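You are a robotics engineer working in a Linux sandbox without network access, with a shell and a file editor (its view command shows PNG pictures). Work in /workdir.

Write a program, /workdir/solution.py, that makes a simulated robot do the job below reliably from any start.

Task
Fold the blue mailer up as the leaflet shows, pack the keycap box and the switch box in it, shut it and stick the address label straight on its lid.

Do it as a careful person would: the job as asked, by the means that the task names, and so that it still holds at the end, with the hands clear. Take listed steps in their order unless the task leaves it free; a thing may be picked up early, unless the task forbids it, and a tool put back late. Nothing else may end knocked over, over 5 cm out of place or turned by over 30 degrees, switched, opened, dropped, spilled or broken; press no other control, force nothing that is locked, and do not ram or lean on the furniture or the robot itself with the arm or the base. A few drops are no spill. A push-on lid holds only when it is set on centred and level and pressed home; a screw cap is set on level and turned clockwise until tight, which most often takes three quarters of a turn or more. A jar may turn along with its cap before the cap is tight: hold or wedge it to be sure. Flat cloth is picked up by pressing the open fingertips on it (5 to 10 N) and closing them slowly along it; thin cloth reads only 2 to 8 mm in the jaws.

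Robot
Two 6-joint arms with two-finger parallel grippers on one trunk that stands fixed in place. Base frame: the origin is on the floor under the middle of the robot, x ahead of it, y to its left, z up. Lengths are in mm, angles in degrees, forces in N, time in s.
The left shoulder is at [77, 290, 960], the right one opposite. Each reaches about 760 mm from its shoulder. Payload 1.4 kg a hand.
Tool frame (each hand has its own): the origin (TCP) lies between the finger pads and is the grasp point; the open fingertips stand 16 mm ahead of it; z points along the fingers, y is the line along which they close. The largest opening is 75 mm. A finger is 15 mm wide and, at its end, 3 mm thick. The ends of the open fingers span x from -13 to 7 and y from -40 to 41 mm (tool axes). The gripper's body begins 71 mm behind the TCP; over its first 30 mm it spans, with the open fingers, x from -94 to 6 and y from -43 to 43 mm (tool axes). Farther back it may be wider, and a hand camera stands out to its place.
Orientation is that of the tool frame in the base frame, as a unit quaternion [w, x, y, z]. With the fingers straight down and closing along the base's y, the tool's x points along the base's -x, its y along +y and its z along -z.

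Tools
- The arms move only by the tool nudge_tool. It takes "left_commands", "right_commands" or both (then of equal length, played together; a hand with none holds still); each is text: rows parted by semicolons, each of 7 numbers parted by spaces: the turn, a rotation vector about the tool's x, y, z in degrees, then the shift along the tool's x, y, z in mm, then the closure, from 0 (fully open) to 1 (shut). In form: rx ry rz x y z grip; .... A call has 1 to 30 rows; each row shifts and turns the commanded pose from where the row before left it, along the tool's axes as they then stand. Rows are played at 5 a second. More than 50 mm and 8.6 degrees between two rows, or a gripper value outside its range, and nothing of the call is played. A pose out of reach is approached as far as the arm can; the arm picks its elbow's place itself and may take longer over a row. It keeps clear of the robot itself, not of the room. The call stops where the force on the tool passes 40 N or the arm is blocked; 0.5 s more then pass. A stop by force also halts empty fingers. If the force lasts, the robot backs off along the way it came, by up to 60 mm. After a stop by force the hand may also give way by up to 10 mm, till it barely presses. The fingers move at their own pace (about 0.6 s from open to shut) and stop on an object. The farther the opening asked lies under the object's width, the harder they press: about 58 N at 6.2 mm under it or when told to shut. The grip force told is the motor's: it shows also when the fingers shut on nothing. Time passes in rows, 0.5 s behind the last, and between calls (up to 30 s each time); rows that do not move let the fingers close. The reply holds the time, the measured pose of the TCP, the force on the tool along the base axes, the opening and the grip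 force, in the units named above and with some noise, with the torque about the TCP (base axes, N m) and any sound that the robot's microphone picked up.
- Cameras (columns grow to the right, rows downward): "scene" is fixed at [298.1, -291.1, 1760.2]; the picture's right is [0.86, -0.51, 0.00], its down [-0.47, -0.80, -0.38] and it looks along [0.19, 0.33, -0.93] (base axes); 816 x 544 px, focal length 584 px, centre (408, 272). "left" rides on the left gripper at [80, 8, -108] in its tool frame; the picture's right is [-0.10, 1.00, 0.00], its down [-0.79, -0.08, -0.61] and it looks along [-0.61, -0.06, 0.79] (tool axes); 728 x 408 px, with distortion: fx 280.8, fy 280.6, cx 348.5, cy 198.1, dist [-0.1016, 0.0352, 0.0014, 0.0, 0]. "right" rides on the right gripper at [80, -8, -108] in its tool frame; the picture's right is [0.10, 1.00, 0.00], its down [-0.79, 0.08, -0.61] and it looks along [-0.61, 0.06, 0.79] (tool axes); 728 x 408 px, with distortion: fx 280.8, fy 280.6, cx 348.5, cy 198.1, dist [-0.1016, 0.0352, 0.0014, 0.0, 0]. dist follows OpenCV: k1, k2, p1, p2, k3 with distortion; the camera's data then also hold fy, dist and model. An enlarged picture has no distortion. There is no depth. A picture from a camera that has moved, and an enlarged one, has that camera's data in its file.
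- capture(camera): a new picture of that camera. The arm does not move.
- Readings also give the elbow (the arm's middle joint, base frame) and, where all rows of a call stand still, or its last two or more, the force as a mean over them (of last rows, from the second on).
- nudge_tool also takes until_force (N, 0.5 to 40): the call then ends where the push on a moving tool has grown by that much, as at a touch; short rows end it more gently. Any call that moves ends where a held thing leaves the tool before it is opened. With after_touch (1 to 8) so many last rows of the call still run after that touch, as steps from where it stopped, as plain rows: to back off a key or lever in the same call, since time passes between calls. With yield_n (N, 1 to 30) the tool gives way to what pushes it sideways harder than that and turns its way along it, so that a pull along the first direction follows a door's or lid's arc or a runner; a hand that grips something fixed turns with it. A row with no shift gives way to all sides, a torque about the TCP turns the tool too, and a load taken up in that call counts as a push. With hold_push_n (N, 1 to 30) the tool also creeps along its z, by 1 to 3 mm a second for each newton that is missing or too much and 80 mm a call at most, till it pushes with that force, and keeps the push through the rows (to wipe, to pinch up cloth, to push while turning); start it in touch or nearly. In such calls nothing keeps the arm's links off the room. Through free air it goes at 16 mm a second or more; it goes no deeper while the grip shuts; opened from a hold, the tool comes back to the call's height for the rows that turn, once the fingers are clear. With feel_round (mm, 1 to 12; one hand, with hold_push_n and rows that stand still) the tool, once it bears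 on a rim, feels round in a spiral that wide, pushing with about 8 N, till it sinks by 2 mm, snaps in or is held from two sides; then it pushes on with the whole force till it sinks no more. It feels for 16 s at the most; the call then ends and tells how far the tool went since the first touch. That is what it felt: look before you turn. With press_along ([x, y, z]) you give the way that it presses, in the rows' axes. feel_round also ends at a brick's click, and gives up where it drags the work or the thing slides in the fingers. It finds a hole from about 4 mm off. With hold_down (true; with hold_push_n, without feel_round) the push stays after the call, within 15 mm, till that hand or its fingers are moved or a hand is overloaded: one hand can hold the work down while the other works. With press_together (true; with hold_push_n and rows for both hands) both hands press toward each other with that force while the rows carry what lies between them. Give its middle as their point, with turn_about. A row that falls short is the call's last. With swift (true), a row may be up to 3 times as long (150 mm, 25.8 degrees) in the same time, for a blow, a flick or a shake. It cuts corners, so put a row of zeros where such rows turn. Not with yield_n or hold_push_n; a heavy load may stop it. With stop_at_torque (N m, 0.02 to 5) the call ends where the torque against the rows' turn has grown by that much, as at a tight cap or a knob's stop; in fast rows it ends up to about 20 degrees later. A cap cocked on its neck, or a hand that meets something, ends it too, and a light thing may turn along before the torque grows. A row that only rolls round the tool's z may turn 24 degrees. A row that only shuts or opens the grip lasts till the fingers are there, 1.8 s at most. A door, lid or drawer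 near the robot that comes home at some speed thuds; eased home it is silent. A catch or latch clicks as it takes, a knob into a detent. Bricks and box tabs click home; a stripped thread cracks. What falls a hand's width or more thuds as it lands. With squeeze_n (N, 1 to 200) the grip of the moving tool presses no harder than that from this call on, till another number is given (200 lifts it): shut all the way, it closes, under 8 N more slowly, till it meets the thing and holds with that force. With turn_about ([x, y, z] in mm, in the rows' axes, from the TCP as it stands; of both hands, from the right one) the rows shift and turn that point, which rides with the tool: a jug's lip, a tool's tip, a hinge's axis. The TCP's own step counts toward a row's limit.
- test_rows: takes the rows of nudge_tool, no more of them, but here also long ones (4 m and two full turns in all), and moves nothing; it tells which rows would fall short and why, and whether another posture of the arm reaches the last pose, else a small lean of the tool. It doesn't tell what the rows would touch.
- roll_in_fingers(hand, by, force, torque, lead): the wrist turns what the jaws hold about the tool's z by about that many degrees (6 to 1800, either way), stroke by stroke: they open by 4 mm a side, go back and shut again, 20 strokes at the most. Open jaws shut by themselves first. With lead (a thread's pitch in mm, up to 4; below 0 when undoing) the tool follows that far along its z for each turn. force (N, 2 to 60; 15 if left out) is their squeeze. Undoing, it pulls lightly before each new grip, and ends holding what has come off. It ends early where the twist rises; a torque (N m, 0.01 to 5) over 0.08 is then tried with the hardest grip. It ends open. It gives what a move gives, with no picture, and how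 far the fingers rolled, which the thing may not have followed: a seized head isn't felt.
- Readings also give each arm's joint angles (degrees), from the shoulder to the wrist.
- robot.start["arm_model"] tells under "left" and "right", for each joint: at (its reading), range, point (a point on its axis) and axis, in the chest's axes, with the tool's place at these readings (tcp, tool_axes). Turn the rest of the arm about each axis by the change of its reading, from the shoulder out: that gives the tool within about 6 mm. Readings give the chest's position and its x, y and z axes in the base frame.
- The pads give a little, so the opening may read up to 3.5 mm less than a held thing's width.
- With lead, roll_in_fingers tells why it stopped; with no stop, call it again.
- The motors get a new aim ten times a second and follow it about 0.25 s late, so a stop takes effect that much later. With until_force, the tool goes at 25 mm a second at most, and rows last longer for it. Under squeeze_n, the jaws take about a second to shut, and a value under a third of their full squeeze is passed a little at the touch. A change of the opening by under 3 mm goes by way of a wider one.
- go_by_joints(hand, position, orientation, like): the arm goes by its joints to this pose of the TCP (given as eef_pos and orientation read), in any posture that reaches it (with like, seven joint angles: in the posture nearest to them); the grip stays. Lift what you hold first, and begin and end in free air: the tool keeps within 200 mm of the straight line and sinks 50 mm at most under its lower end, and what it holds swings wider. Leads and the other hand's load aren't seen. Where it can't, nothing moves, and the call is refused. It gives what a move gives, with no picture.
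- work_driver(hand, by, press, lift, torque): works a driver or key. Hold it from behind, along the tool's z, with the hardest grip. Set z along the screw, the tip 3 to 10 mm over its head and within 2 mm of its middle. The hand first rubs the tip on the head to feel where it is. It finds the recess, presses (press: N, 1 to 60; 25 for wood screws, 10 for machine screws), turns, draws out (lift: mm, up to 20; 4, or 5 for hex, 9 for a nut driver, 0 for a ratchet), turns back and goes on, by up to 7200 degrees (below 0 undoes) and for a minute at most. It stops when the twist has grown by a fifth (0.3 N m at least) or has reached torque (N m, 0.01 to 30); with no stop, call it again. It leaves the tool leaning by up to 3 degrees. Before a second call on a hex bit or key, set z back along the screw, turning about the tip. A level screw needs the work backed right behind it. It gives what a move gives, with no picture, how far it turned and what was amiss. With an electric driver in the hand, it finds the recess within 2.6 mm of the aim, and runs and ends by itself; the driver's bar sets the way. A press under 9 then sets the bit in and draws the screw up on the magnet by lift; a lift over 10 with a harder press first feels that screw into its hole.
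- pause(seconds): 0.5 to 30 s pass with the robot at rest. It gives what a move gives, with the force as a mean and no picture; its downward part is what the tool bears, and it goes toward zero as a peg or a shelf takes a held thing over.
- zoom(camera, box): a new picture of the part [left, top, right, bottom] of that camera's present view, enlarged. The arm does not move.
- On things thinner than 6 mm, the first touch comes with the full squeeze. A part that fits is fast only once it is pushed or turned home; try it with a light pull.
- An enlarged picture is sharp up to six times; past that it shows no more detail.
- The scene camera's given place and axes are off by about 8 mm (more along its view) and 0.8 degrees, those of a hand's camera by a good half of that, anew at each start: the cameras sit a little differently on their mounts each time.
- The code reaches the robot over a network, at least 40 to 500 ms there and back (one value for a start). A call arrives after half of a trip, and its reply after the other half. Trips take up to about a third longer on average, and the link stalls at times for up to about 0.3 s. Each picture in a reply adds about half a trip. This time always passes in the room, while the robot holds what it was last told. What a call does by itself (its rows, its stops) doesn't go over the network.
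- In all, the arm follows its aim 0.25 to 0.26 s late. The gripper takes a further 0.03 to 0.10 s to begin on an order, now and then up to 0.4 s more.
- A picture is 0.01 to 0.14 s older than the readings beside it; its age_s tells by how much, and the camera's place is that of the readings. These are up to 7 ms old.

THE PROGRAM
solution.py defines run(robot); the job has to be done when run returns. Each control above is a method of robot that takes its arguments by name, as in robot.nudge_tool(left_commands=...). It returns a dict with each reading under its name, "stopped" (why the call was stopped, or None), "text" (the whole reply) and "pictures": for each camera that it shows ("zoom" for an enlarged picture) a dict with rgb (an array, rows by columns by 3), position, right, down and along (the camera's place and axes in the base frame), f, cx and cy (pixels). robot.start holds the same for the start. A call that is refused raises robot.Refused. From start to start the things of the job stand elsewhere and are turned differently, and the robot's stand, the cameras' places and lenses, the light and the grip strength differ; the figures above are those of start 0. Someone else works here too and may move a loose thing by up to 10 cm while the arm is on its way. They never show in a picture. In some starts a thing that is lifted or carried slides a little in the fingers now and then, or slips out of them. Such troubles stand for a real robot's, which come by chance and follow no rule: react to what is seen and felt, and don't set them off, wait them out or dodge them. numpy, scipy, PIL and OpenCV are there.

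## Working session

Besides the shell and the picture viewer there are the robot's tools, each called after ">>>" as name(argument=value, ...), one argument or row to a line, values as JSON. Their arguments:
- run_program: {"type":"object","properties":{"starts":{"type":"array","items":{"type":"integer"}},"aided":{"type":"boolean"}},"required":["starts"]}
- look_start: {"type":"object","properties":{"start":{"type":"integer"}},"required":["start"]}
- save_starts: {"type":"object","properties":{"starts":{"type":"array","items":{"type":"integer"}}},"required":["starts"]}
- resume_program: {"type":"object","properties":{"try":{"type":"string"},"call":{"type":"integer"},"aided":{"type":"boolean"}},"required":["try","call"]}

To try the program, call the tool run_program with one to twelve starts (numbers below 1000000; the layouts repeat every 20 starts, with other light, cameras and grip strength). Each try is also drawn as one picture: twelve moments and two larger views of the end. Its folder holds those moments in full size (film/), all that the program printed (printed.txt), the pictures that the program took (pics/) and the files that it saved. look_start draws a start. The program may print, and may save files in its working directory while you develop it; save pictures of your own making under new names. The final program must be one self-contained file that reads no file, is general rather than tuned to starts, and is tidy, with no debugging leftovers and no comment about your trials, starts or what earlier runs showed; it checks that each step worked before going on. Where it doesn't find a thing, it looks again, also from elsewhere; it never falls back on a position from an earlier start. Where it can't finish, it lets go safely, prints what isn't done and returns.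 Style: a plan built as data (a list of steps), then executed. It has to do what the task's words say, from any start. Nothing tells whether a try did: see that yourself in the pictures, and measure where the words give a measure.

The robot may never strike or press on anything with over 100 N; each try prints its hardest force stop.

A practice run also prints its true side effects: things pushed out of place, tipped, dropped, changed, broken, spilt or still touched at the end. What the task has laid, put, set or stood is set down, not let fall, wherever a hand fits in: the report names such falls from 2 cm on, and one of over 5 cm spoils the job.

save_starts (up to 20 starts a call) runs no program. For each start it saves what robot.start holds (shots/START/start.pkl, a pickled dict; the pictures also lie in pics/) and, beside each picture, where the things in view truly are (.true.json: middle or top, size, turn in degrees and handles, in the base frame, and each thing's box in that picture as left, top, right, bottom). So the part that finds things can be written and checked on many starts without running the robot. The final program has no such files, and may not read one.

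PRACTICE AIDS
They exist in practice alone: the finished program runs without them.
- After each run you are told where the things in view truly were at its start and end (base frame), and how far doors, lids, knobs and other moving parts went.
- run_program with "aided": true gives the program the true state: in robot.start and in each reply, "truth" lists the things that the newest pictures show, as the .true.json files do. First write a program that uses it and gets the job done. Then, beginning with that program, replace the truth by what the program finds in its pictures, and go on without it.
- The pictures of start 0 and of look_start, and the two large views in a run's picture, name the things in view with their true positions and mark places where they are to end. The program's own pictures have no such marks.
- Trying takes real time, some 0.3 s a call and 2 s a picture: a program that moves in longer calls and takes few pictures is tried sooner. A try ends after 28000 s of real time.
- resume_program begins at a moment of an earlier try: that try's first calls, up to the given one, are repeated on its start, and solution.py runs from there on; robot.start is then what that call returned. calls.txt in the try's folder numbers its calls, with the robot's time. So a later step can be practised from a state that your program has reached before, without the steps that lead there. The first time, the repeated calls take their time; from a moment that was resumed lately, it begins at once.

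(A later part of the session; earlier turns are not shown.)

```bash
cd /workdir && cat src/room.py src/motion.py
```

```text
# ---------------------------------------------------------------- keeping clear

class Block:
    """A box-shaped thing: the pose of its middle and its size."""

    def __init__(self, T, size):
        self.T, self.size = T, np.asarray(size, float)

    def distance(self, points):
        x, y, z = (np.abs((points - self.T[:3, 3]) @ self.T[:3, :3]) - self.size / 2).T
        outside = np.sqrt(np.maximum(x, 0) ** 2 + np.maximum(y, 0) ** 2 + np.maximum(z, 0) ** 2)
        return (outside + np.minimum(np.maximum(np.maximum(x, y), z), 0)).T

    def corners(self):
        return apply(self.T, cuboid(self.size) + self.size / 2 * Z)

    def balls(self):
        """Balls that cover a flat block."""
        x, y = self.size[:2] / 2 - 7
        return np.array([(*apply(self.T, (u, v, 0)), 13.0) for u in np.linspace(-x, x, 3) for v in np.linspace(-y, y, 5)])


TABLE = Block(pose(p=(500, 0, TABLE_Z - 100)), (2000, 2000, 200))
TRUNK = [Block(pose(p=(0, 0, 840)), (322, 800, 120)), Block(pose(p=(-40, 0, 1300)), (90, 90, 900))]


class Clutter:
    """The table's top, and all on it that isn't bare wood, as high as one picture allows it to be.

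    Where the picture doesn't show the table, low things may lie. The far corners, which it shows only in part, are kept out of.
    """

    HALF, CELL, LAYERS = 85, 8.0, 32

    def __init__(self, view, camera, panels, things):
        known = panels + things
        self.frame = standing(WORKSPACE, 0)
        planes = [inv(camera) @ self.frame @ pose(p=(0, 0, layer * self.CELL)) for layer in range(self.LAYERS)]
        image, shown = plan_view(view, planes[0], self.HALF, self.CELL)
        wood = cv2.morphologyEx((is_wood(image) & (chroma(image)[0] < -0.3) & shown).astype(np.uint8), cv2.MORPH_OPEN, np.ones((3, 3)))
        _, blobs, stats, _ = cv2.connectedComponentsWithStats(wood)
        top = np.zeros_like(wood)
        bare = cv2.findNonZero(wood * (stats[blobs, cv2.CC_STAT_AREA] > 100)).reshape(-1, 2)
        cv2.fillConvexPoly(top, cv2.convexHull(np.int32(np.r_[bare, self.cells(np.concatenate(panels[:1] + things))[:0:-1].T + 0.5])), 1)
        self.inland = (ndimage.distance_transform_edt(top) - ndimage.distance_transform_edt(1 - top)) * self.CELL
        for points in known:
            outline = cv2.convexHull(np.int32(view.project(apply(inv(camera), points))))
            cv2.drawContours(view.open, [outline], 0, 0, -1)
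            cv2.drawContours(view.open, [outline], 0, 0, 9)
        layers = [plan_view(view, plane, self.HALF, self.CELL) for plane in planes]
        filled = np.logical_and.accumulate([~is_wood(image) & (shown | (layer > 0)) for layer, (image, shown) in enumerate(layers)])
        image, shown = plan_view(view, planes[0], 4 * self.HALF, self.CELL / 4)
        thin = cv2.morphologyEx(np.uint8(~is_wood(image) & shown), cv2.MORPH_OPEN, np.ones((2, 2)))
        filled[0] |= cv2.dilate(thin, np.ones((4, 4)))[::4, ::4] > 0
        filled &= self.inland > 20
        self.lean_leaflet(filled)
        unseen = np.uint8(~layers[0][1])
        for points in known:
            outline = cv2.convexHull(np.int32(self.cells(points)[:0:-1].T))
            for thickness in (-1, 15):
                cv2.drawContours(unseen, [outline], 0, 0, thickness)
        filled[:2] |= cv2.dilate(unseen, np.ones((5, 5))) > 0
        _, (far, _), (left, right) = self.cells([(570, 450, 0), (570, -450, 0)]).astype(int)
        filled[:, far:, :left] = filled[:, far:, right:] = True
        self.gaps = (ndimage.distance_transform_edt(~filled) - 0.5) * self.CELL

    def lean_leaflet(self, filled):
        """The leaflet, the largest thing ahead, leans back from its straight front edge by half its height."""
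        blobs = ndimage.label(filled[0])[0]
        rows, columns = np.nonzero(blobs == np.bincount(blobs[:, self.HALF - 25:self.HALF + 25].ravel(), minlength=2)[1:].argmax() + 1)
        if len(rows) > 200:
            depths = [rows * cos(turn) + columns * sin(turn) for turn in range(-40, 41)]
            depth = max((depth - np.percentile(depth, 1) for depth in depths), key=lambda depth: (depth < 1).sum())
            filled[:, rows, columns] &= (np.arange(self.LAYERS)[:, None] <= 2 * depth + 3) | (depth < -1.5)

    def cells(self, points):
        return np.moveaxis(apply(inv(self.frame), points)[..., ::-1] / self.CELL + (0, self.HALF, self.HALF), -1, 0)

    def distance(self, points):
        above = np.maximum(points[..., 2] - TABLE_Z - self.LAYERS * self.CELL, 0)
        return ndimage.map_coordinates(self.gaps, self.cells(points), order=1, mode="nearest") + above

    def support(self, points):
        """How far inside the table's edge points lie."""
        return ndimage.map_coordinates(self.inland, self.cells(points)[1:], order=1, mode="nearest")


def panel_blocks(T, angles):
    blocks = []
    for name, P in panel_poses(angles).items():
        low, high = np.min(PANELS[name][3], 0), np.max(PANELS[name][3], 0)
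        blocks.append(Block(T @ P @ pose(p=(*(low + high) / 2, 0)), (*(high - low), CARD)))
    return blocks


def make_hand():
    """Balls that fill the hand: x, y, z, radius, and the way they move as the jaws open."""
    finger = [(2, -6, 2, 2), (10, -14, 2, 3), (19, -22, 2.5, 4), (28, -30, 3.3, 4), (37, -38, 5, 4), (47, -47, 7.5, 4), (64, -88, 11.5, 5)]
    balls = [(x, s * r, 16 - back, r, s) for back, end, r, count in finger for x in np.linspace(end + r, 6 - r, count) for s in (-1, 1)]
    balls += [(x, y, z, 14, 0) for x in (-82, -57, -31, -6) for y in (-31, 0, 31) for z in (-72, -90)]
    balls += [(x, 0, -104, 10, 0) for x in (20, 40, 60)] + [(81, 0, -109, 21, 0)] + [(-44, 0, z, 31, 0) for z in (-115, -140, -166)]
    return np.array(balls, float)


HAND = make_hand()
BULKY = (HAND[:, 4] == 0).sum() + 10    # so many of an arm's last balls are not in its fingers
NO_LOAD = np.zeros((0, 4))


def arm_balls(side, q, opening, load=NO_LOAD):
    """The balls (x, y, z, radius) that fill a hand, its load, its wrist and its forearm."""
    T, at, along = forward(side, q)
    fore, out = (at[3] - at[2]) / 252, along[4] * SIGN[side]
    hand_balls = apply(T, np.concatenate([load[:, :3], HAND[:, :3] + HAND[:, 4:] * Y * opening / 2]))
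    wrist = [at[3], at[4] + 61 * out, at[3] + 0.18 * (at[4] - at[3]) + 36 * out]
    backward = 0.14 * cross(fore, along[2]) - fore
    middles = np.concatenate([hand_balls, np.stack(wrist + [at[3] + back * backward for back in range(40, 221, 30)], -2)], -2)
    radii = np.concatenate([load[:, 3], HAND[:, 3], [54, 37, 34] + [35, 35, 38, 45, 68, 72, 72]])
    return np.concatenate([middles, radii[:, None] + 0 * middles[..., :1]], -1)


def shading_balls(side, q, opening):
    """Balls that cover all of an arm, as a camera sees it."""
    at = forward(side, q)[1]
    links = [(*(a + s * (b - a)), r) for a, b, r in ((at[1], at[2], 62), (at[2], at[3], 50)) for s in np.linspace(0, 1, 6)]
    balls = arm_balls(side, q, opening) + (0, 0, 0, 5)
    balls[-7:, 3] = 40
    return np.r_[balls, links]


def shaded(eye, points, balls):
    """Whether balls hide each point from an eye."""
    rays, middles = points - eye, balls[:, :3] - eye
    along = rays @ middles.T / np.linalg.norm(rays, axis=1, keepdims=True)
    return ((middles ** 2).sum(1) - along ** 2 < balls[:, 3] ** 2).any(1)


def clearance(balls, blocks, other=None):
    """The least gap from an arm's balls to the blocks and to the other arm's balls."""
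    middles, radii = balls[..., :3], balls[..., 3]
    gaps = [(block.distance(middles) - radii).min(-1) for block in blocks]
    if other is not None:
        gaps.append(((cdist(middles.reshape(-1, 3), other[:, :3]) - other[:, 3]).min(-1).reshape(radii.shape) - radii).min(-1) - 10)
    return np.min(gaps, 0)


def arm_gap(balls, others):
    """The least gap between two arms, but for their fingers."""
    a, b = balls[..., -BULKY:, :3], others[..., -BULKY:, :3]
    squares = (a * a).sum(-1)[..., None] + (b * b).sum(-1)[..., None, :] - 2 * a @ b.swapaxes(-1, -2)
    return (np.sqrt(np.abs(squares)) - balls[..., -BULKY:, 3:] - others[..., None, -BULKY:, 3]).min((-1, -2))


def route(side, start, end, openings, load, blocks, other):
    """Joint angles to pass on a clear way from start to end; None if no such way is found."""
    def gaps(q):
        """The least gap to each block and to the other arm, over a stack of joint angles."""
        balls = np.concatenate([arm_balls(side, q, opening, load) for opening in openings])
        return np.array([clearance(balls, [block]).min() for block in blocks] + [clearance(balls, [], other).min()])

    def clear(a, b):
        return (gaps(np.linspace(a, b, int(np.abs(b - a).max() / 2.5) + 2)) > least).all()

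    at_ends = gaps(np.array([start, end]))
    least = np.minimum(at_ends, at_ends.min().clip(5, 18)) - 3
    if clear(start, end):
        return [end]
    random = np.random.default_rng(0)
    trees = [[start]], [[end]]
    for attempt in range(400):
        grown, far = trees[attempt % 2], trees[1 - attempt % 2]
        branch, spread = grown[random.integers(len(grown))], min(25 + attempt, 90)
        T = blend(forward(side, branch[-1])[0], forward(side, far[0][0])[0], max(0, random.uniform(-0.5, 0.6)))
        shift = spread * (random.normal(size=3) * 0.8 + (-0.2, 0.5 * SIGN[side], 0.9))
        q, margin = inverse(side, pose(p=shift) @ T @ pose(rot(random.normal(size=3) * spread / 8)))
        if margin < 5 or (gaps(q[None]) < least + 8).any() or not clear(branch[-1], q):
            continue
        grown.append(branch + [q])
        for meeting in sorted(far, key=lambda way: np.abs(way[-1] - q).max() + 15 * len(way))[:3]:
            if clear(q, meeting[-1]):
                return (grown[-1] + meeting[::-1])[::1 - 2 * (attempt % 2)][1:]
    return None


# ---------------------------------------------------------------- moving the arms

STIFFNESS = np.radians([80, 80, 80, 10, 10, 10])    # N m per degree of lag
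JAWS = 75.0
TIP = np.array([0.5, 0, 16.0])


def yielding(side, q, force):
    """How far the joints trail their aim while the fingertips put a force on the world."""
    T, at, along = forward(side, q)
    return (cross(along, T[..., :3, :] @ (*TIP, 1) - at) * force).sum(-1).T / 1000 / STIFFNESS


class Trouble(Exception):
    """A step didn't come out as it should."""


class Stopped(Trouble):
    """An arm didn't play all its rows."""


class NoRoom(Trouble):
    def __str__(self):
        return "there is no room on the table for this"


class Aim:
    """A true tool pose, the opening of the jaws and the force that the fingertips are to put on the world."""

    def __init__(self, T, opening=0.0, force=(0, 0, 0)):
        self.T, self.opening, self.force = T, opening, np.asarray(force, float)

    def toward(self, other, s):
        return Aim(blend(self.T, other.T, s), (1 - s) * self.opening + s * other.opening,
                   (1 - s) * self.force + s * other.force)

    def but(self, shift=(0, 0, 0), opening=None, force=(0, 0, 0)):
        return Aim(pose(p=shift) @ self.T, self.opening if opening is None else opening, force)

    def back(self, distance):
        return Aim(self.T @ pose(p=(0, 0, -distance)), self.opening)

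    def placed(self, frame):
        return Aim(frame @ self.T, self.opening, frame[:3, :3] @ self.force)


class Arm:
    """One arm: its last reading and aim, the pose that its motors were told, its load and that load's origin, and its frame."""

    def __init__(self, side, reply):
        self.side, self.load, self.origin, self.frame = side, NO_LOAD, None, np.eye(4)
        self.read(reply)
        self.aim = Aim(read_pose(reply, side), self.opening)
        self.halt(reply)

    def halt(self, reply):
        """After a stop, the motors are told to stay about where the arm is."""
        self.told, self.aim, self.unsure = read_pose(reply, self.side), self.aim.but(), True
        self.wanted, self.sense, self.trim = self.q, np.zeros(6), np.zeros(6)

    def read(self, reply):
        self.q = inverse(self.side, read_pose(reply, self.side))[0]
        self.opening, self.squeeze = reply[self.side + "_grip_width"], reply[self.side + "_grip_force"]

    def row(self, aim, q):
        """The next row, led ahead of the joint readings q by what friction and the aim's force will take."""
        self.sense = np.clip(self.sense + (q - self.wanted) / 0.12, -1, 1)
        friction = np.array([0.25, 0.2, 0.5, 0.5, 0.53, 0.47]) + (0, 0.06, 0, 0, 0, 0) * np.abs(gravity_torque(self.side, q))
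        lead = q + self.sense * friction + self.trim + yielding(self.side, q, aim.force)
        told = forward(self.side, np.clip(lead, JOINT_RANGE[:, 0] + (3, 3, 22, 3, 3, 3), JOINT_RANGE[:, 1] - 3))[0]
        step = inv(self.told) @ told
        self.told, self.aim, self.wanted = told, aim, q
        return [*rotvec(step[:3, :3]), *step[:3, 3], np.clip(1 - aim.opening / JAWS, 0, 1)]


class Body:
    """Both arms, moved along true poses."""

    def __init__(self, robot):
        self.robot, self.belief = robot, Belief()
        self.arms = {side: Arm(side, robot.start) for side in SIGN}
        self.lenses = {name: View(name, picture) for name, picture in robot.start["pictures"].items()}
        self.gains = {name: white_balance(lens) for name, lens in self.lenses.items()}
        self.mounts = {side: inv(self.arms[side].told) @ self.lenses[side].told for side in SIGN}
        self.clicks = 0
        self.shyness = 0.0    # the further room that the arms keep to the robot after one has fallen short

    def tool(self, side):
        return self.belief.tool(side, self.arms[side].q)

    def lag(self, side):
        return np.linalg.norm(apply(self.tool(side), TIP) - apply(self.arms[side].aim.T, TIP))

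    def take(self, reply):
        for arm in self.arms.values():
            arm.read(reply)
        self.clicks += "click" in reply["text"]

    def reset(self, side, T):
        """Go to a pose as it is read, which also makes the motors' aim known."""
        arm = self.arms[side]
        x, y, z, w = Rotation.from_matrix(T[:3, :3]).as_quat()
        self.take(self.robot.go_by_joints(hand=side, position=T[:3, 3].tolist(), orientation=[w, x, y, z]))
        arm.told, arm.wanted, arm.sense, arm.unsure = T, inverse(side, T)[0], np.zeros(6), False
        arm.aim = Aim(self.belief.tool(side, arm.wanted), arm.aim.opening)

    def steps(self, side, aims, speed, by_joints):
        """The aims and joint readings, one for each row, along a way."""
        arm, out = self.arms[side], []
        last = Aim(self.belief.tool(side, arm.wanted), arm.aim.opening, arm.aim.force)
        last_q = arm.wanted
        for aim in aims:
            q = self.belief.joints(side, aim.T)
            D = inv(last.T) @ aim.T
            effort = max(np.linalg.norm(D[:3, 3]), 4 * np.linalg.norm(rotvec(D[:3, :3])), 4 * np.abs(q - last_q).max())
            count = int(max(effort / (0.2 * speed), np.linalg.norm(aim.force - last.force) / 5,
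                            abs(aim.opening - last.opening) / min(25, 0.4 * speed))) + 1
            for s in np.arange(1, count + 1) / count:
                between = last.toward(aim, s)
                out.append((between, last_q + s * (q - last_q) if by_joints else self.belief.joints(side, between.T)))
            last, last_q = aim, q
        return out

    def play(self, side, steps, **options):
        """Send the rows. Card that folds between the jaws can end a call as if it had slipped; the rest is then sent anew."""
        arm = self.arms[side]
        while steps:
            rows = np.array([arm.row(*step) for step in steps[:30]])
            swift = np.linalg.norm(rows[:, :3], axis=1).max() > 8.5 or np.linalg.norm(rows[:, 3:6], axis=1).max() > 49
            text = "; ".join(" ".join(f"{v:.4f}" for v in row) for row in rows)
            reply = self.robot.nudge_tool(swift=bool(swift), **{side + "_commands": text}, **options)
            self.take(reply)
            why = reply["stopped"] or ("out of reach" if "short by" in reply["text"] else "")
            self.shyness += 5 * ("would meet" in reply["text"])
            if why:
                for halted in self.arms.values() if reply["stopped"] else [arm]:
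                    halted.halt(reply)
                if "left the tool" not in why:
                    arm.aim = Aim(self.tool(side), arm.aim.opening)
                    raise Stopped(f"the {side} arm was stopped ({why})")
            row = re.search(r"row (\d+)", why)
            steps = steps[int(row.group(1)) if row else 30:]

    def move(self, side, aims, speed, by_joints=False):
        self.play(side, self.steps(side, aims, speed, by_joints))

    def balls(self, side, aim=None):
        aim = aim or self.arms[side].aim
        return arm_balls(side, inverse(side, aim.T)[0], aim.opening, self.arms[side].load)

    def travel(self, side, aim, blocks, speed=300.0):
        """Take a hand to an aim through free air, round the blocks and the other arm."""
        arm, now, other = self.arms[side], self.arms[side].aim, self.balls(OTHER[side])
        room = max(inverse(side, T)[1] for T in (aim.T, forward(side, self.belief.joints(side, aim.T))[0]))
        if room < -2 or clearance(self.balls(side, aim), [TABLE] + TRUNK, other) < 0:
            raise Trouble(f"the {side} hand can't get there")
        trunk = [Block(block.T, block.size + 2 * (16 + self.shyness)) for block in TRUNK]
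        way = route(side, inverse(side, now.T)[0], inverse(side, aim.T)[0], {now.opening, aim.opening},
                    arm.load, [TABLE] + trunk + blocks, other + (0, 0, 0, 6 + self.shyness))
        if way is None:
            raise Trouble(f"there is no clear way for the {side} hand")
        stops = [Aim(forward(side, q)[0], aim.opening) for q in way[:-1] for _ in range(2)]
        self.move(side, stops + [aim], speed, by_joints=True)
        if arm.unsure:
            self.reset(side, arm.told)
            self.move(side, [aim], speed)
        self.belief.loosen(side + " offset", 0.07)

    def settle(self, side, within=1.0):
        """Take out what friction has left between a free hand and its aim."""
        arm = self.arms[side]
        q = self.belief.joints(side, arm.aim.T)
        for _ in range(3):
            if self.lag(side) < within:
                break
            short = np.sign(q - arm.q) == np.sign(arm.sense)
            arm.trim = np.clip(np.where(short, arm.trim + (q - arm.q), 0), -1, 1)
            arm.wanted = arm.q
            self.play(side, [(arm.aim, q)])
        arm.trim = np.zeros(6)

    def picture(self, name, points=None, margin=0.0):
        """A new picture in which the arms are marked; with points, enlarged to hold them and a margin."""
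        if points is None:
            picture = self.robot.capture(camera=name)["pictures"][name]
        else:
            lens = self.lenses[name]
            camera = self.camera(lens) if name == "scene" else self.tool(name) @ self.mounts[name]
            points = np.concatenate([np.add(points, shift) for shift in np.r_[np.eye(3), -np.eye(3)] * margin])
            pixels = lens.project(apply(inv(camera), points))
            half = lens.size / 2 * np.clip((np.ptp(pixels, axis=0) / lens.size).max(), 1 / 6, 1)
            middle = np.clip((pixels.min(0) + pixels.max(0)) / 2, half, lens.size - half)
            box = [int(round(v)) for v in (*(middle - half), *(middle + half))]
            picture = self.robot.zoom(camera=name, box=box)["pictures"]["zoom"]
        view = View(name, picture, None if name == "scene" else self.arms[name].q, self.gains[name])
        for side, arm in self.arms.items():
            balls = shading_balls(side, inverse(side, self.tool(side))[0], arm.opening)
            view.cover(apply(inv(self.camera(view)), balls[:, :3]), balls[:, 3])
        return view

    def camera(self, view):
        return self.belief.camera(view)()

    def see_fingertips(self, side):
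        """Learn how the hand's camera sits from where it sees the open fingertips, with the blank behind them."""
        arm, mount = self.arms[side], self.mounts[side]
        frame = [(x, y, z) for x, z in ((20, 25), (-5, -15)) for y in (-58, 58)]
        view = self.picture(side, apply(self.tool(side), frame))
        tips = np.array([(5.6, s * (arm.opening / 2 + 1.0), 15.7) for s in (-1, 1)])
        guesses, behind = (view.project(apply(inv(mount), tips - (0, 0, back))) for back in (0, 20))
        found = [find_fingertip(view, guess, unit(guess - root)) for guess, root in zip(guesses, behind)]

        def miss(x):
            return (view.project(apply(inv(mount @ twist(self.belief.get(side + " mount", x))), tips)) - found).ravel()

        return all(tip is not None for tip in found) and self.belief.observe(miss, 0.15 * view.focal[0] / 150)

    def wait(self, seconds):
        self.take(self.robot.pause(seconds=seconds))
```

```bash
cd /workdir && cat src/strokes.py; cat tmp/dev.py; cat tmp/full.py; cat show sum dry
```

```text
# ---------------------------------------------------------------- strokes, in the frame of the thing worked on
# They are written for the right hand and the mailer's right half; hand() mirrors them for the left ones.

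LABEL_PLACE = (20.0, 6.0)
LID_TOP = 58.0
LID_LEANS = (57, -48)
TUCK_LEANS = (57, -48, 30, -20)
PIN_STANCES = ((110, 0, 40), (90, 15, 40), (130, 10, 35))


def mirrored(side, v):
    return np.multiply(v, (-SIGN[side], 1, 1))


def hand(side, point, stance, opening=0.0, finger=0, force=(0, 0, 0)):
    """The aim that puts a fingertip (+1, -1, or 0 for the middle between them) on a point.

    stance: where the camera points (0 to the front, 90 outward), the tilt toward finger +1, the lean toward the camera.
    """
    azimuth, tilt, lean = stance
    camera, across, up = np.array([[sin(azimuth), -cos(azimuth), 0], [cos(azimuth), sin(azimuth), 0], [0, 0, 1]])
    tilted, closing = up * cos(tilt) + across * sin(tilt), across * cos(tilt) - up * sin(tilt)
    x, z = mirrored(side, [camera * cos(lean) - tilted * sin(lean), -tilted * cos(lean) - camera * sin(lean)])
    R = np.c_[x, np.cross(z, x), z]
    return Aim(pose(R, mirrored(side, point - closing * finger * opening / 2) - R @ TIP), opening, mirrored(side, force))


def from_side(side, point, tilt, lean, opening=0.0, finger=0):
    """An aim with the hand leaning out to its side. Its camera is below the fingers or, with a lean below 0, above them."""
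    s = np.sign(lean)
    return hand(side, point, (90 * s, tilt * s, lean), opening, finger * s)


def on(panel, u, v, angles, off=0.0):
    """Where a point of the flat blank comes to lie; off is its distance from the panel's middle, toward the outer face."""
    return apply(panel_poses(angles)[panel], (u, v, -off))


class Hold:
    """A way to hold the mailer: the hand comes to an aim from an offset, and presses with a force or else grips.

    bends: the angles that the grip gives to creases.
    """

    def __init__(self, side, aim, outside, force=0.0, brace=0.0, bends=()):
        self.side, self.aim, self.outside, self.force, self.bends = side, aim, mirrored(side, outside), force, dict(bends)
        self.way = [aim.but(self.outside), aim.but(force=(0, -brace, -force))]


def floor_hold(side):
    return Hold(side, hand(side, (10, 5, 1.5), (90, 0, 0), 70), (0, 0, 62), 6)


def braced_hold(side, stance):
    return Hold(side, hand(side, (60, 22, 2.5), stance), (0, 0, 50), 13, 3)


def flap_hold(side, stance):
    return Hold(side, hand(side, (122, -6, 2.5), stance), (0, 0, 50), 12)


def wall_hold(side):
    return Hold(side, wall_grip(side, 86, 40), (25, -8, 50), bends={"front": 86})


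def lid_hold(side, lean, angles):
    return Hold(side, lid_grip(side, lean, angles["back"], angles["lid"], 40), (75, 5, 30))


def tuck_hold(side, angles):
    upright = 90 - angles["back"] - angles["lid"]
    tilt = np.clip(upright - angles["tuck"], -35, 0)
    return Hold(side, hand(side, on("tuck", -25, 213, angles), (90, tilt, 3), 60), 62 * np.array([0, sin(tilt), cos(tilt)]),
                bends={"tuck": upright - tilt})


def tuck_end_hold(side, lean, angles):
    slope = angles["lid"] + angles["tuck"]
    return Hold(side, tuck_grip(side, lean, angles["lid"], angles["tuck"], 36), (50, -20 * sin(slope), 20 * cos(slope)))


def top_hold(side, x=0.0, y=2.0, opening=70.0, force=8.0):
    return Hold(side, hand(side, mirrored(side, (x, y, LID_TOP - 1)), (0, 0, 10), opening), (0, 0, 28), force)


def nip(side, flap, x, tilt, opening=0.0):
    """One fingertip presses on the card behind a flap's crease, the other is beyond its edge; the hand tilts about the first."""
    inward = {"front": 1, "tuck": -1}[flap]
    point = (x, PANELS[flap][1][1] + 16 * inward, 1.5)
    return hand(side, point, (90, inward * tilt, 0), opening or 62, inward).but(opening=opening, force=-14 * Z)


def nip_landing(side, flap, x, slant=-5.0):
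    """The slant brings the outer fingertip down on the table first, so that it meets the whole of the flap's edge."""
    down = nip(side, flap, x, slant, JAWS)
    return [down.but(z * Z) for z in (55, 9, 4)] + [down, down]


def nip_levering(side, flap, x, slant, tilt):
    return [nip(side, flap, x, t) for t in [*np.arange(slant, tilt, 2.0)] + [tilt] * 4]


def front_push(side, lean, now):
    """One finger comes down before the front wall's raised edge and pushes it up and over."""
    def at_edge(angle, force=(0, 0, 0), gap=0.0, up=0.0):
        height = 56.6 * sin(angle) - min(56.6 * sin(now), 14)
        return hand(side, (-22, -50.5 - 56.6 * cos(angle) - gap, height + 5 * sin(lean) + up), (90, -9, lean), JAWS, -1, force)

    way = [at_edge(now, gap=10, up=45), at_edge(now, gap=10)] + [at_edge(now, (0, 3.5, 0))] * 2
    way += [at_edge(angle, (0, 4, 0.5)) for angle in np.linspace(now, max(now, 60), 4)]
    return way + [hand(side, on("front", -22, -94 - 5 * sin(lean), {"front": angle}, 1.5), (90, tilt, lean), opening, -1, (0, *force))
                  for angle, tilt, opening, force in ((80, -9, 50, (3.6, 1)), (95, -9, 36, (3.7, 0)), (115, -15, 24, (3.5, -1.3)),
                                                      (135, -21, 24, (3.2, -2.5)), (155, -24, 24, (3.5, -4)))]


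def lid_arc(side, lean):
    """The jaws hold the tuck flap's foot and lead it round the back wall's crease, pulling the lid straight."""
    way = []
    for angle, tilt, pull in ((0, 18, 0), (10, 18, 0), (25, 18, 0), (45, 18, 0), (60, 18, 0.5), (75, 18, 0.5), (92, 18, 0.5),
                              (105, 18, 1), (120, 28, 1), (130, 33, 1.2), (140, 37, 1.5), (150, 40, 1.5)):
        outward, onward = np.array([[0, cos(angle), sin(angle)], [0, -sin(angle), cos(angle)]])
        point = (-25, 50.5 - 8 * sin(tilt), 8 * cos(tilt)) + 154.2 * outward
        way.append(hand(side, point, (90, -tilt, lean), force=(pull * outward + onward) * (angle > 0)))
    return way


def wall_grip(side, front, opening=0.0):
    return hand(side, on("front", 42, -80.5, {"front": front}), (90, front - 90, 30), opening)


def lid_grip(side, lean, back, lid=0.0, opening=0.0):
    return from_side(side, on("lid", 56, 160, {"back": back, "lid": lid}), 90 - back - lid, lean, opening)


def tuck_grip(side, lean, lid, tuck, opening=0.0):
    return from_side(side, on("tuck", 48, 229, {"back": 90, "lid": lid, "tuck": tuck}), -lid - tuck, lean, opening)


def side_grip(side, height, opening=0.0, force=0.0):
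    return hand(side, (76.5, 16, height), (0, 0, 47), opening, 0, (0, 0, -force))


def side_lifted(side):
    """The pose of the mailer that lifts the flap on one side."""
    return pose(p=(0, 0, 3)) @ hinge((80.25 * SIGN[side], 0, 0), (0, SIGN[side], 0), 10)


def ear_sweep(side, wall, angle):
    """A fingertip's way round an ear's crease, from outside."""
    ear, way = f"right {wall} ear", []
    for turn in (-25, 0, 25, 50, 75, 100, 125, 158):
        share = max(turn, 0) / 158
        if wall == "back":
            v, angles, stance = 65, {wall: np.interp(turn, (0, 25, 125, 158), (angle, 82, 78, 66))}, (0, 48 + 10 * share, 30 + 5 * share)
        else:
            v, angles, stance = -65, {wall: angle}, (0, 48 + 4 * share, 20 - 8 * share)
        point, inward = (on(ear, 109, v, {**angles, ear: turn}, off) for off in (4, 3))
        way.append(hand(side, point, stance, force=1.2 * (turn > 0) * (inward - point)))
    return [way[0].but(mirrored(side, (35, 0, 30)))] + way


def under_flap(side):
    return [hand(side, apply(side_lifted("right"), (x, -5, z)), (0, 52, 20)) for x, z in ((222, -8), (215, -27), (178, -24), (178, -10))]


def flap_roll(side, bent=False):
    """One fingertip leads the flap up, over the ears and down inside, while the other comes to back the outer wall.

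    A flap that has been rolled before stands half up and is bent over already.
    """
    states = ((53, 95, 37, 54), (53, 100, 36, 50), (72, 100, 30, 47)) if bent else (
        (40, 0, 52, 0), (60, 0, 48, 0), (78, 0, 42, 0), (90, 0, 40, 10), (90, 25, 36, 30), (90, 50, 32, 42), (90, 75, 28, None))
    way = []
    for outer, over, tilt, span in states + ((90, 100, 24, None), (90, 125, 18, None), (90, 150, 10, None), (90, 170, 3, None)):
        top = min(0.7 * over, 90)
        point = on("right inner", 179, -8, {"right outer": outer, "right top": top, "right inner": over - top}, 2.5)
        span = (82.5 - point[0]) / cos(tilt) if span is None else span
        way.append(hand(side, point, (0, tilt, 15 + outer / 4), span, -1))
    return way + [side_grip(side, 21, 22).but(mirrored(side, (-4, 0, -3)))]


def wing_sweep(side, lean, lid):
    way = [from_side(side, on("lid", u, 155, {"back": 90, "lid": lid}, -ahead), -lid, lean + 5, 48, -1)
           for u, ahead in ((102, -14), (102, 4), (97, 24), (84, 34), (67, 33), (52, 26), (45, 18))]
    return [way[0].but(mirrored(side, (35, 0, 10)))] + way


def wing_grip(side, lean, lid):
    return from_side(side, on("lid", 44, 155, {"back": 90, "lid": lid}, 2), -lid, lean + 5, 9, 1)


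def wing_exit(side, lean, lid):
    return [wing_grip(side, lean, lid).but(mirrored(side, shift), opening) for shift, opening in (((0, -9, 0), 34), ((20, -20, 0), 66), ((60, -20, 15), 66))]


def tuck_sweep(side, lid, now=0.0):
    way = [hand(side, on("tuck", 15, 241.7, {"back": 90, "lid": lid, "tuck": tuck}, 2.5), (90, 10 - lid + tuck / 5, 25), 56, -1,
                -2.0 * (tuck > now) * np.array([0, cos(lid + tuck), sin(lid + tuck)]))
           for tuck in [now - 22] + [angle for angle in (15, 45, 75, 100) if angle > now]]
    return [way[0].but(40 * Z)] + way + [over_tuck(side, lid, 120, 2)]


def on_lid(side, lid, tilt, opening, force=0.0):
    return hand(side, on("lid", 15, 167.7, {"back": 90, "lid": lid}, 1.5), (90, tilt, 25), opening, 1, (0, 0, -force))


def over_tuck(side, lid, tuck, force):
    """One fingertip on the lid and the other on the tuck flap, which they keep bent."""
    angles = {"tuck": tuck}
    return on_lid(side, lid, 90 - lid - tuck / 2, np.linalg.norm(on("tuck", 0, 241.7, angles, 1.5) - on("lid", 0, 167.7, angles, 1.5)), force)


def lid_closing(side, now):
    return ([over_tuck(side, lid, 120, 3.5) for lid in (25, 38, 50, 60, 70) if lid > now + 5]
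            + [on_lid(side, *state) for state in ((71, -20, 48, 3.5), (74, 0, 58, 3), (90, 10, 70, 3), (92, 10, 70, 6))])


def front_squaring(side):
    """One fingertip stays on the shut lid while the other pushes the front wall upright."""
    return [on_lid(side, 92, -20, opening, 6) for opening in (70, 40, 40)]


def squaring_hold(side):
    return Hold(side, front_squaring(side)[0], (0, -8, 50), 6)


def box_press(side, stance, y):
    return Hold(side, hand(side, (0, y, 14.5), stance, 16), (0, 0, 35), 6)


def box_grip(side, lean, opening=0.0):
    return hand(side, (0, lean - 37, 6), (0, 0, lean), opening)


def box_picking(side, lean):
    return [box_grip(side, lean, 70).but(z * Z) for z in (45, 0)]


def box_lowering(side, lean, size, half):
    """The box comes in over the front wall, touches the upright lid, and goes down along it."""
    x, y = mirrored(half, 48 - np.divide(size, 2))[:2]
    place = box_grip(side, lean).but((x, y + 1, 2))
    return [place.but((0, -15, 80)), place.but((0, 4, 68)), place.but((0, 0, 52)), place.but((0, 0, 4)), place.but(force=(0, 0, -4))]


def label_grip(side, stance, y, z, opening=0.0):
    """The lower fingertip at a point under the label's middle line."""
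    return hand(side, (0, y, z), stance, opening, -1)


def label_scoop(side, stance):
    return [label_grip(side, stance, *state) for state in ((-50, 35, 40), (-54, -11, 40), (-25, -14, 40), (-25, 2, 26))]


def label_laying(side, lean):
    """The hanging label's far end touches the lid first; then the jaws swing down about it."""
    way = [label_grip(side, (90, -50, lean), LABEL[1] / 2 - 70 * cos(slope), LID_TOP + 1 + 70 * sin(slope)) for slope in np.linspace(45, 13, 4)]
    return [aim.but((*LABEL_PLACE, 0)) for aim in [way[0].but((0, 0, 25))] + way]


def label_hold(side, stance):
    return Hold(side, hand(side, (5, 12, LID_TOP - 0.5), stance, 22).but((*LABEL_PLACE, 0)), (10, 0, 30), 5)

# ---- development helpers
import pickle,time,os,sys,traceback
np.set_printoptions(suppress=True,linewidth=200,precision=1)
cv2.setNumThreads(1)
_out=open('log.txt','w');L,R='left','right'
def say(*a): print(*a,file=_out,flush=True)
SHORT={'front wall':'front','back wall':'back','lid':'lid','tuck flap':'tuck'}
for _s in SIGN:
    for _a,_b in [('front ear','front ear'),('back ear','back ear'),('lid wing','wing'),('outer wall','outer'),('wall top','top'),('inner wall','inner')]: SHORT[f'{_s} {_a}']=f'{_s} {_b}'
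def abbr(n): return ''.join(w[0] for w in n.split()).upper() if ' ' in n else n
class Spy:
    def __init__(self,robot,n=0):
        self.r=robot;self.n=n;self.start=self.reply=robot.start;self.Refused=robot.Refused;self.t=0;self.fresh={}
    def __getattr__(self,k):
        f=getattr(self.r,k)
        def g(**kw):
            self.n+=1
            r=self.reply=f(**kw);self.t=r.get('t',self.t)
            if r.get('pictures'): self.fresh={t['name']:t for t in r.get('truth',[])}
            odd=[l for l in r['text'].splitlines() if k in('nudge_tool','go_by_joints','pause') and not l.startswith(('t:','left_','right_','chest','left joints allow','right joints allow','stops so far'))]
            if odd: say('   !',self.n,odd)
            return r
        return g
    def angles(self):
        A={SHORT[n[12:]]:t['now'] for n,t in self.fresh.items() if n[12:] in SHORT};m=self.fresh.get('blue mailer')
        for n,t in self.fresh.items():
            if n.endswith(' ear') and m and n.split()[3] not in A:
                s,w=n.split()[2:4];v=rot((0,0,-m['yaw']))@t['axis']*SIGN[s]*(1 if w=='back' else -1);A[w]=np.degrees(np.arctan2(v[2],v[1]*(1 if w=='back' else -1)))
        return A
def ints(v): return ','.join(f'{x:.0f}' for x in v)
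def cmp(b,label=''):
    m=b.robot.fresh.get('blue mailer');A=b.robot.angles();B=b.belief;last=b.__dict__.setdefault('shown',{})
    e=f"err {ints(B.get('mailer')-(*m['centre'][:2],m['yaw']))}"+(f" TILT {m['tilt']}" if m['tilt']>1 else '') if m else ''
    show=[k for k,v in B.angles().items() if abs(v-last.get(k,0))>2.5 or abs(A.get(k,v)-v)>3.5]
    say(' ',b.robot.n,label,ints(B.get('mailer')),e,' '.join(f'{abbr(k)}={b.angle(k):.0f}'+(f'/{A[k]:.0f}' if k in A else '') for k in show));last.update({k:b.angle(k) for k in show})
def hpeek(b,side,label='',w=80):
    b.picture(side,apply(b.tool(side),[(x,y,z) for x,z in((25,30),(-15,-15)) for y in(-w,w)]));cmp(b,f'hpeek {label} w={b.arms[side].opening}')
def peek(b,label=''): b.picture('scene',b.card(),40);cmp(b,f'peek {label}')
def where(b,side,label=''):
    a=b.arms[side];M=inv(a.frame)
    say('    ',side,label,'aim',ints(apply(M@a.aim.T,TIP)),'is',ints(apply(M@b.tool(side),TIP)),'lag',inverse(side,a.told)[0]-a.q,'w',a.opening,'F',ints(b.robot.reply.get(side+'_wrist_force',[])))
CLS={k:globals()[k] for k in('Block','Clutter','Job','Arm','Aim','Belief','View','Fit')}
def dump(o):
    if type(o).__name__ in CLS: return ('@',type(o).__name__,{k:dump(v) for k,v in o.__dict__.items() if k not in('robot','rgb','open')})
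    if isinstance(o,dict): return {k:dump(v) for k,v in o.items()}
    if isinstance(o,list): return [dump(v) for v in o]
    return o.astype(np.float32) if isinstance(o,np.ndarray) and o.size>20000 else o
def undump(o):
    if isinstance(o,tuple) and len(o)==3 and isinstance(o[0],str) and o[0]=='@':
        c=CLS[o[1]];x=c.__new__(c);x.__dict__.update({k:undump(v) for k,v in o[2].items()});return x
    if isinstance(o,dict): return {k:undump(v) for k,v in o.items()}
    if isinstance(o,list): return [undump(v) for v in o]
    return o
import gzip
def save(b,name):
    with gzip.open(f'ck_{name}.pkl','wb',1) as f: pickle.dump((b.robot.n,dump(b)),f)
    r=b.robot.reply
    open(f'ck_{name}.key','w').write(repr([float(b.robot.t),*[float(v) for a in b.arms.values() for v in a.q]]))
def auto(robot):
    import glob
    r=robot.start
    if 'left_eef_pos' not in r: r=robot.pause(seconds=0.5);extra=1
    else: extra=0
    q=np.concatenate([inverse(s,read_pose(r,s))[0] for s in SIGN])
    d,k=min((round(np.abs(np.array(eval(open(k).read()))[1:]-q).max(),1),k) for k in glob.glob('/workdir/runs/*/ck_*.key') if not FROM or int(k.split('ck_')[1][:-4]) in FROM)
    run,name=k.split('/')[-2],int(k.split('ck_')[1][:-4]);b=load(robot,run,name);b.robot.n+=extra;b.robot.t=r['t']
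    if d>0.3: say('BAD MATCH',d,k)
    return b,name
FROM=()
def load(robot,run,name):
    Arm.unsure=False;Body.shyness=0;Bench.least_room=LEAST_ROOM;Job.cramped=False;Belief.locked=set()
    n,d=pickle.load(gzip.open(f'/workdir/runs/{run}/ck_{name}.pkl'));b=undump(d);b.robot=Spy(robot,n);b.doubts=[{}];return b
_pics=open('looks.pkl','wb')
def _wrap():
    look,picture,pinch,best=Bench.look,Body.picture,Bench.pinch,Bench.best_site
    def look2(b,name,*a,**k):
        r=look(b,name,*a,**k);f=b.belief.fit;cmp(b,f"{name[0]}{'' if r else ' UNSEEN'} {f.found}-{f.clashes}");return r
    def picture2(b,*a,**k):
        v=picture(b,*a,**k);pickle.dump(dict(n=b.robot.n,view=dump(v),gain=b.gains[v.name],open=cv2.imencode('.png',v.open)[1],belief=dump(b.belief),truth=b.robot.fresh,tools={s:b.tool(s) for s in SIGN}),_pics);_pics.flush();return v
    def pinch2(b,side,*a):
        w=pinch(b,side,*a)
        if PINCH: where(b,side,f'pinch {b.robot.n}')
        return w
    def best2(b,*a,**k):
        r=best(b,*a,**k)
        if r and sys._getframe(2).f_code.co_name=='carry' or r and r[1]<-3 and sys._getframe(2).f_code.co_name=='bring': say('   site',ints(r[0]),round(r[1]))
        return r
    Bench.look,Body.picture,Bench.pinch,Bench.best_site=look2,picture2,pinch2,best2
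    ch=Job.choose
    def ch2(b,*a,**k): r=ch(b,*a,**k);say('   chose',str(r).replace(' ','').replace('np.float64',''));return r
    Job.choose=ch2
_wrap();PINCH=1
def steps(b,first=0,last=99,tries=1):
    for i,(name,f,args) in list(enumerate(PLAN))[first:last+1]:
        say(f'## {i} {name} call {b.robot.n} t {b.robot.t} cpu {time.process_time():.0f}')
        if i>2: save(b,i)
        if b.robot.t>TMAX: say('TIME');return
        for k in range(tries):
            try:
                b.berth=NO_LOAD
                if k: b.recover()
                b.berth=NO_LOAD;f(b,*args);b.doubts=[{}];b.berth=NO_LOAD;b.least_room=LEAST_ROOM;b.shyness=0;break
            except Exception as e: b.cramped=isinstance(e,NoRoom);say('TROUBLE',i,repr(e),[f'{x.name}:{x.line[:40]}' for x in traceback.extract_tb(e.__traceback__)[1:4]])
        else: peek(b,'failed');return
    say(f'## {i+1} DONE call {b.robot.n} t {b.robot.t} cpu {time.process_time():.0f}');save(b,i+1);return 'ok'
def trace(b,side,l,*names):
    b.picture(side);m=b.robot.fresh.get('blue mailer',dict(centre=[0]*3,yaw=0,tilt=0));a=b.arms[side];M=inv(a.frame);w=a.opening;A=b.robot.angles()
    say('  ',b.robot.n,l,'aim',ints(apply(M@a.aim.T,TIP)),'is',ints(apply(M@b.tool(side),TIP)),'w',w,*[f'{abbr(n)}={A.get(n,-99):.0f}' for n in names],ints(m['centre']),m['yaw'],m['tilt'])
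def stepwise(test,*names):
    st=Bench.stroke
    def st2(b,side,aims,speed=80.):
        if test(side,aims,speed):
            for i,a in enumerate(aims): st(b,side,[a],speed);trace(b,side,i,*names)
        else: st(b,side,aims,speed)
    Bench.stroke=st2
def _wrap2():
    reset=Body.reset
    def r2(b,side,T):
        a=b.arms[side]
        if b.robot.n>3: say('   RESET',b.robot.n,side,inverse(side,a.told)[0]-a.q)
        reset(b,side,T)
    Body.reset=r2
_wrap2()
def relock(b):
    b.belief.locked=set()
    for s in SIGN:
        for c,a in zip([f'{s} {p}' for p in('outer','top','inner','front ear','back ear')]+['back'],(89.6,83,96,89.5,89.5,90.5)): b.belief.lock(c,a)
def stepwise2(test,*names,cam=lambda side:OTHER[side]):
    st=Bench.stroke
    def st2(b,side,aims,speed=80.):
        if test(side,aims,speed):
            for i,a in enumerate(aims):
                st(b,side,[a],speed);c=cam(side)
                b.picture(c,b.card(),40) if c=='scene' else b.picture(c)
                m=b.robot.fresh.get('blue mailer',dict(centre=[0]*3,yaw=0,tilt=0));arm=b.arms[side];M=inv(arm.frame);A=b.robot.angles()
                say('  ',b.robot.n,i,'aim',ints(apply(M@arm.aim.T,TIP)),'is',ints(apply(M@b.tool(side),TIP)),'w',arm.opening,*[f'{abbr(n)}={A.get(n,-99):.0f}' for n in names],ints(m['centre']),m['yaw'],m['tilt'])
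        else: st(b,side,aims,speed)
    Bench.stroke=st2
TMAX=1700
def lab(b,l=''):
    F=b.robot.fresh;t=F.get('address label');m=F.get('blue mailer')
    if t: say('     label',l,{k:v for k,v in t.items() if k in('centre','yaw','tilt')},*(['rel',ints(rot((0,0,-m['yaw']))@np.subtract(t['centre'],m['centre'])),t['yaw']-m['yaw']] if m else []),{abbr(k):round(v) for k,v in b.robot.angles().items() if k in('lid','front','tuck')})
def run(robot):
    b=Job(Spy(robot))
    if steps(b,0,99,5): lab(b)
#!/bin/bash
# show logs of the newest batch (or batch $B), from step $1 on, for starts $2...
cd /workdir; n=${B:-$(ls runs | tail -1 | cut -c1-3)}; from=$1; shift; date
for d in $(if [ $# = 0 ]; then ls -d runs/${n}_*; else for s in "$@"; do echo runs/${n}_start$s; done; fi); do echo "=== $d"; sed -n "/^## $from /,/^## ${TO:-99} /p" $d/log.txt | grep -Ev "${SKIP:-XXXX}" | cut -c1-${W:-200}; done
#!/bin/bash
cd /workdir; n=${B:-$(ls runs | tail -1 | cut -c1-3)}; date
for d in runs/${n}_*; do echo "${d#runs/}: $(grep '^##' $d/log.txt | tail -1)"; grep -E 'TROUBLE|^   !' $d/log.txt | grep -v "heard: click'\]\|left the tool" | cut -c1-${W:-230} | sed 's/^ */      /'; done
#!/bin/bash
cd /workdir; for s in "$@"; do echo $s; done | OMP_NUM_THREADS=1 OPENBLAS_NUM_THREADS=1 xargs -P 2 -I{} sh -c 'python3 tmp/dry.py {} > tmp/dry_{}.txt 2>&1'; for s in "$@"; do cat tmp/dry_$s.txt; done | cut -c1-${W:-220}
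```

```bash
cd /workdir && B=131 W=220 SKIP='pinch' ./show 19 39; cat runs/131_start39/calls.txt | tail -70 | cut -c1-160; ls runs/131_start39
```

```text
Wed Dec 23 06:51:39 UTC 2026
=== runs/131_start39
## 19 take the label call 512 t 1097.7 cpu 105
   chose ((90,15,40),('left',-52,0))
  516 l 161-4 367,23,-120 err 5,-1,-0 front=89/89 lid=91/92 tuck=88/88 LW=95/95 RT=83/88 RI=96/91
   site 455,85,-120 16
  519 s 71-3 453,81,-119 err 0,-2,-0 RT=83/88 RI=96/91
  523 r 52-3 453,81,-119 err 0,-2,-0 RT=83/88 RI=96/91
  528 r UNSEEN 88-23 453,81,-119 err -1,-2,1 RT=83/88 RI=96/91
  530 s 177-8 453,81,-120 err -1,-2,0 lid=79
## 20 lay the label on the lid call 544 t 1163.9 cpu 115
  546 l 66-2 453,81,-120 err -1,-2,0 lid=91/91 RT=83/88 RI=96/91
  557 s 183-5 452,83,-119 err -1,-2,-0 
TROUBLE 20 Trouble("the label isn't on the lid") ['lay_label:self.label_site = self.label_on_lid()', 'label_on_lid:raise Trouble("the label isn\'t on the li']
  568 s 183-5 452,83,-120 err -1,-2,-1 
  571 s 182-5 452,82,-120 err -1,-3,-1 
TROUBLE 20 Trouble("the label isn't on the lid") ['lay_label:self.label_site = self.label_on_lid()', 'label_on_lid:raise Trouble("the label isn\'t on the li']
  582 s 183-5 452,82,-120 err -1,-3,-1 
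  585 s 183-5 452,82,-120 err -1,-3,-1 
TROUBLE 20 Trouble("the label isn't on the lid") ['lay_label:self.label_site = self.label_on_lid()', 'label_on_lid:raise Trouble("the label isn\'t on the li']
  596 s 181-4 451,81,-120 err -2,-4,-1 
  599 s 181-5 452,81,-120 err -1,-4,-1 
TROUBLE 20 Trouble("the label isn't on the lid") ['lay_label:self.label_site = self.label_on_lid()', 'label_on_lid:raise Trouble("the label isn\'t on the li']
  610 s 181-4 451,81,-120 err -2,-4,-1 
  613 s 183-6 451,81,-120 err -2,-4,-1 
TROUBLE 20 Trouble("the label isn't on the lid") ['lay_label:self.label_site = self.label_on_lid()', 'label_on_lid:raise Trouble("the label isn\'t on the li']
  620 peek failed 451,81,-120 err -2,-4,-1 RT=83/88 RI=96/91
551 1179.2 s nudge_tool
552 1182.1 s nudge_tool
553 1183.2 s nudge_tool
554 1185.1 s nudge_tool
555 1186.2 s nudge_tool
556 1188.9 s nudge_tool
557 1189.2 s zoom
558 1189.9 s zoom
559 1192.2 s nudge_tool
560 1192.6 s capture
561 1194.9 s nudge_tool
562 1197.6 s nudge_tool
563 1198.0 s capture
564 1199.3 s nudge_tool
565 1200.4 s nudge_tool
566 1203.1 s nudge_tool
567 1203.5 s zoom
568 1204.2 s zoom
569 1205.6 s nudge_tool
570 1206.7 s nudge_tool
571 1207.1 s zoom
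572 1207.7 s zoom
573 1210.1 s nudge_tool
574 1210.5 s capture
575 1212.9 s nudge_tool
576 1215.6 s nudge_tool
577 1216.0 s capture
578 1217.3 s nudge_tool
579 1218.4 s nudge_tool
580 1221.1 s nudge_tool
581 1221.5 s zoom
582 1222.1 s zoom
583 1223.5 s nudge_tool
584 1224.5 s nudge_tool
585 1224.9 s zoom
586 1225.5 s zoom
587 1227.9 s nudge_tool
588 1228.3 s capture
589 1230.6 s nudge_tool
590 1233.3 s nudge_tool
591 1233.7 s capture
592 1235.0 s nudge_tool
593 1236.1 s nudge_tool
594 1238.8 s nudge_tool
595 1239.2 s zoom
596 1239.8 s zoom
597 1241.3 s nudge_tool
598 1242.4 s nudge_tool
599 1242.8 s zoom
600 1243.5 s zoom
601 1245.8 s nudge_tool
602 1246.2 s capture
603 1248.5 s nudge_tool
604 1251.2 s nudge_tool
605 1251.6 s capture
606 1253.0 s nudge_tool
607 1254.1 s nudge_tool
608 1256.8 s nudge_tool
609 1257.2 s zoom
610 1257.8 s zoom
611 1259.2 s nudge_tool
612 1260.3 s nudge_tool
613 1260.7 s zoom
614 1261.4 s zoom
615 1263.7 s nudge_tool
616 1264.1 s capture
617 1266.5 s nudge_tool
618 1269.3 s nudge_tool
619 1269.7 s capture
620 1270.3 s zoom
calls.txt
ck_10.key
ck_10.pkl
ck_11.key
ck_11.pkl
ck_12.key
ck_12.pkl
ck_13.key
ck_13.pkl
ck_14.key
ck_14.pkl
ck_15.key
ck_15.pkl
ck_16.key
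ck_16.pkl
ck_17.key
ck_17.pkl
ck_18.key
ck_18.pkl
ck_19.key
ck_19.pkl
ck_20.key
ck_20.pkl
ck_3.key
ck_3.pkl
ck_4.key
ck_4.pkl
ck_5.key
ck_5.pkl
ck_6.key
ck_6.pkl
ck_7.key
ck_7.pkl
ck_8.key
ck_8.pkl
ck_9.key
ck_9.pkl
film
film.png
log.txt
looks.pkl
pics
printed.txt
solution.py
```

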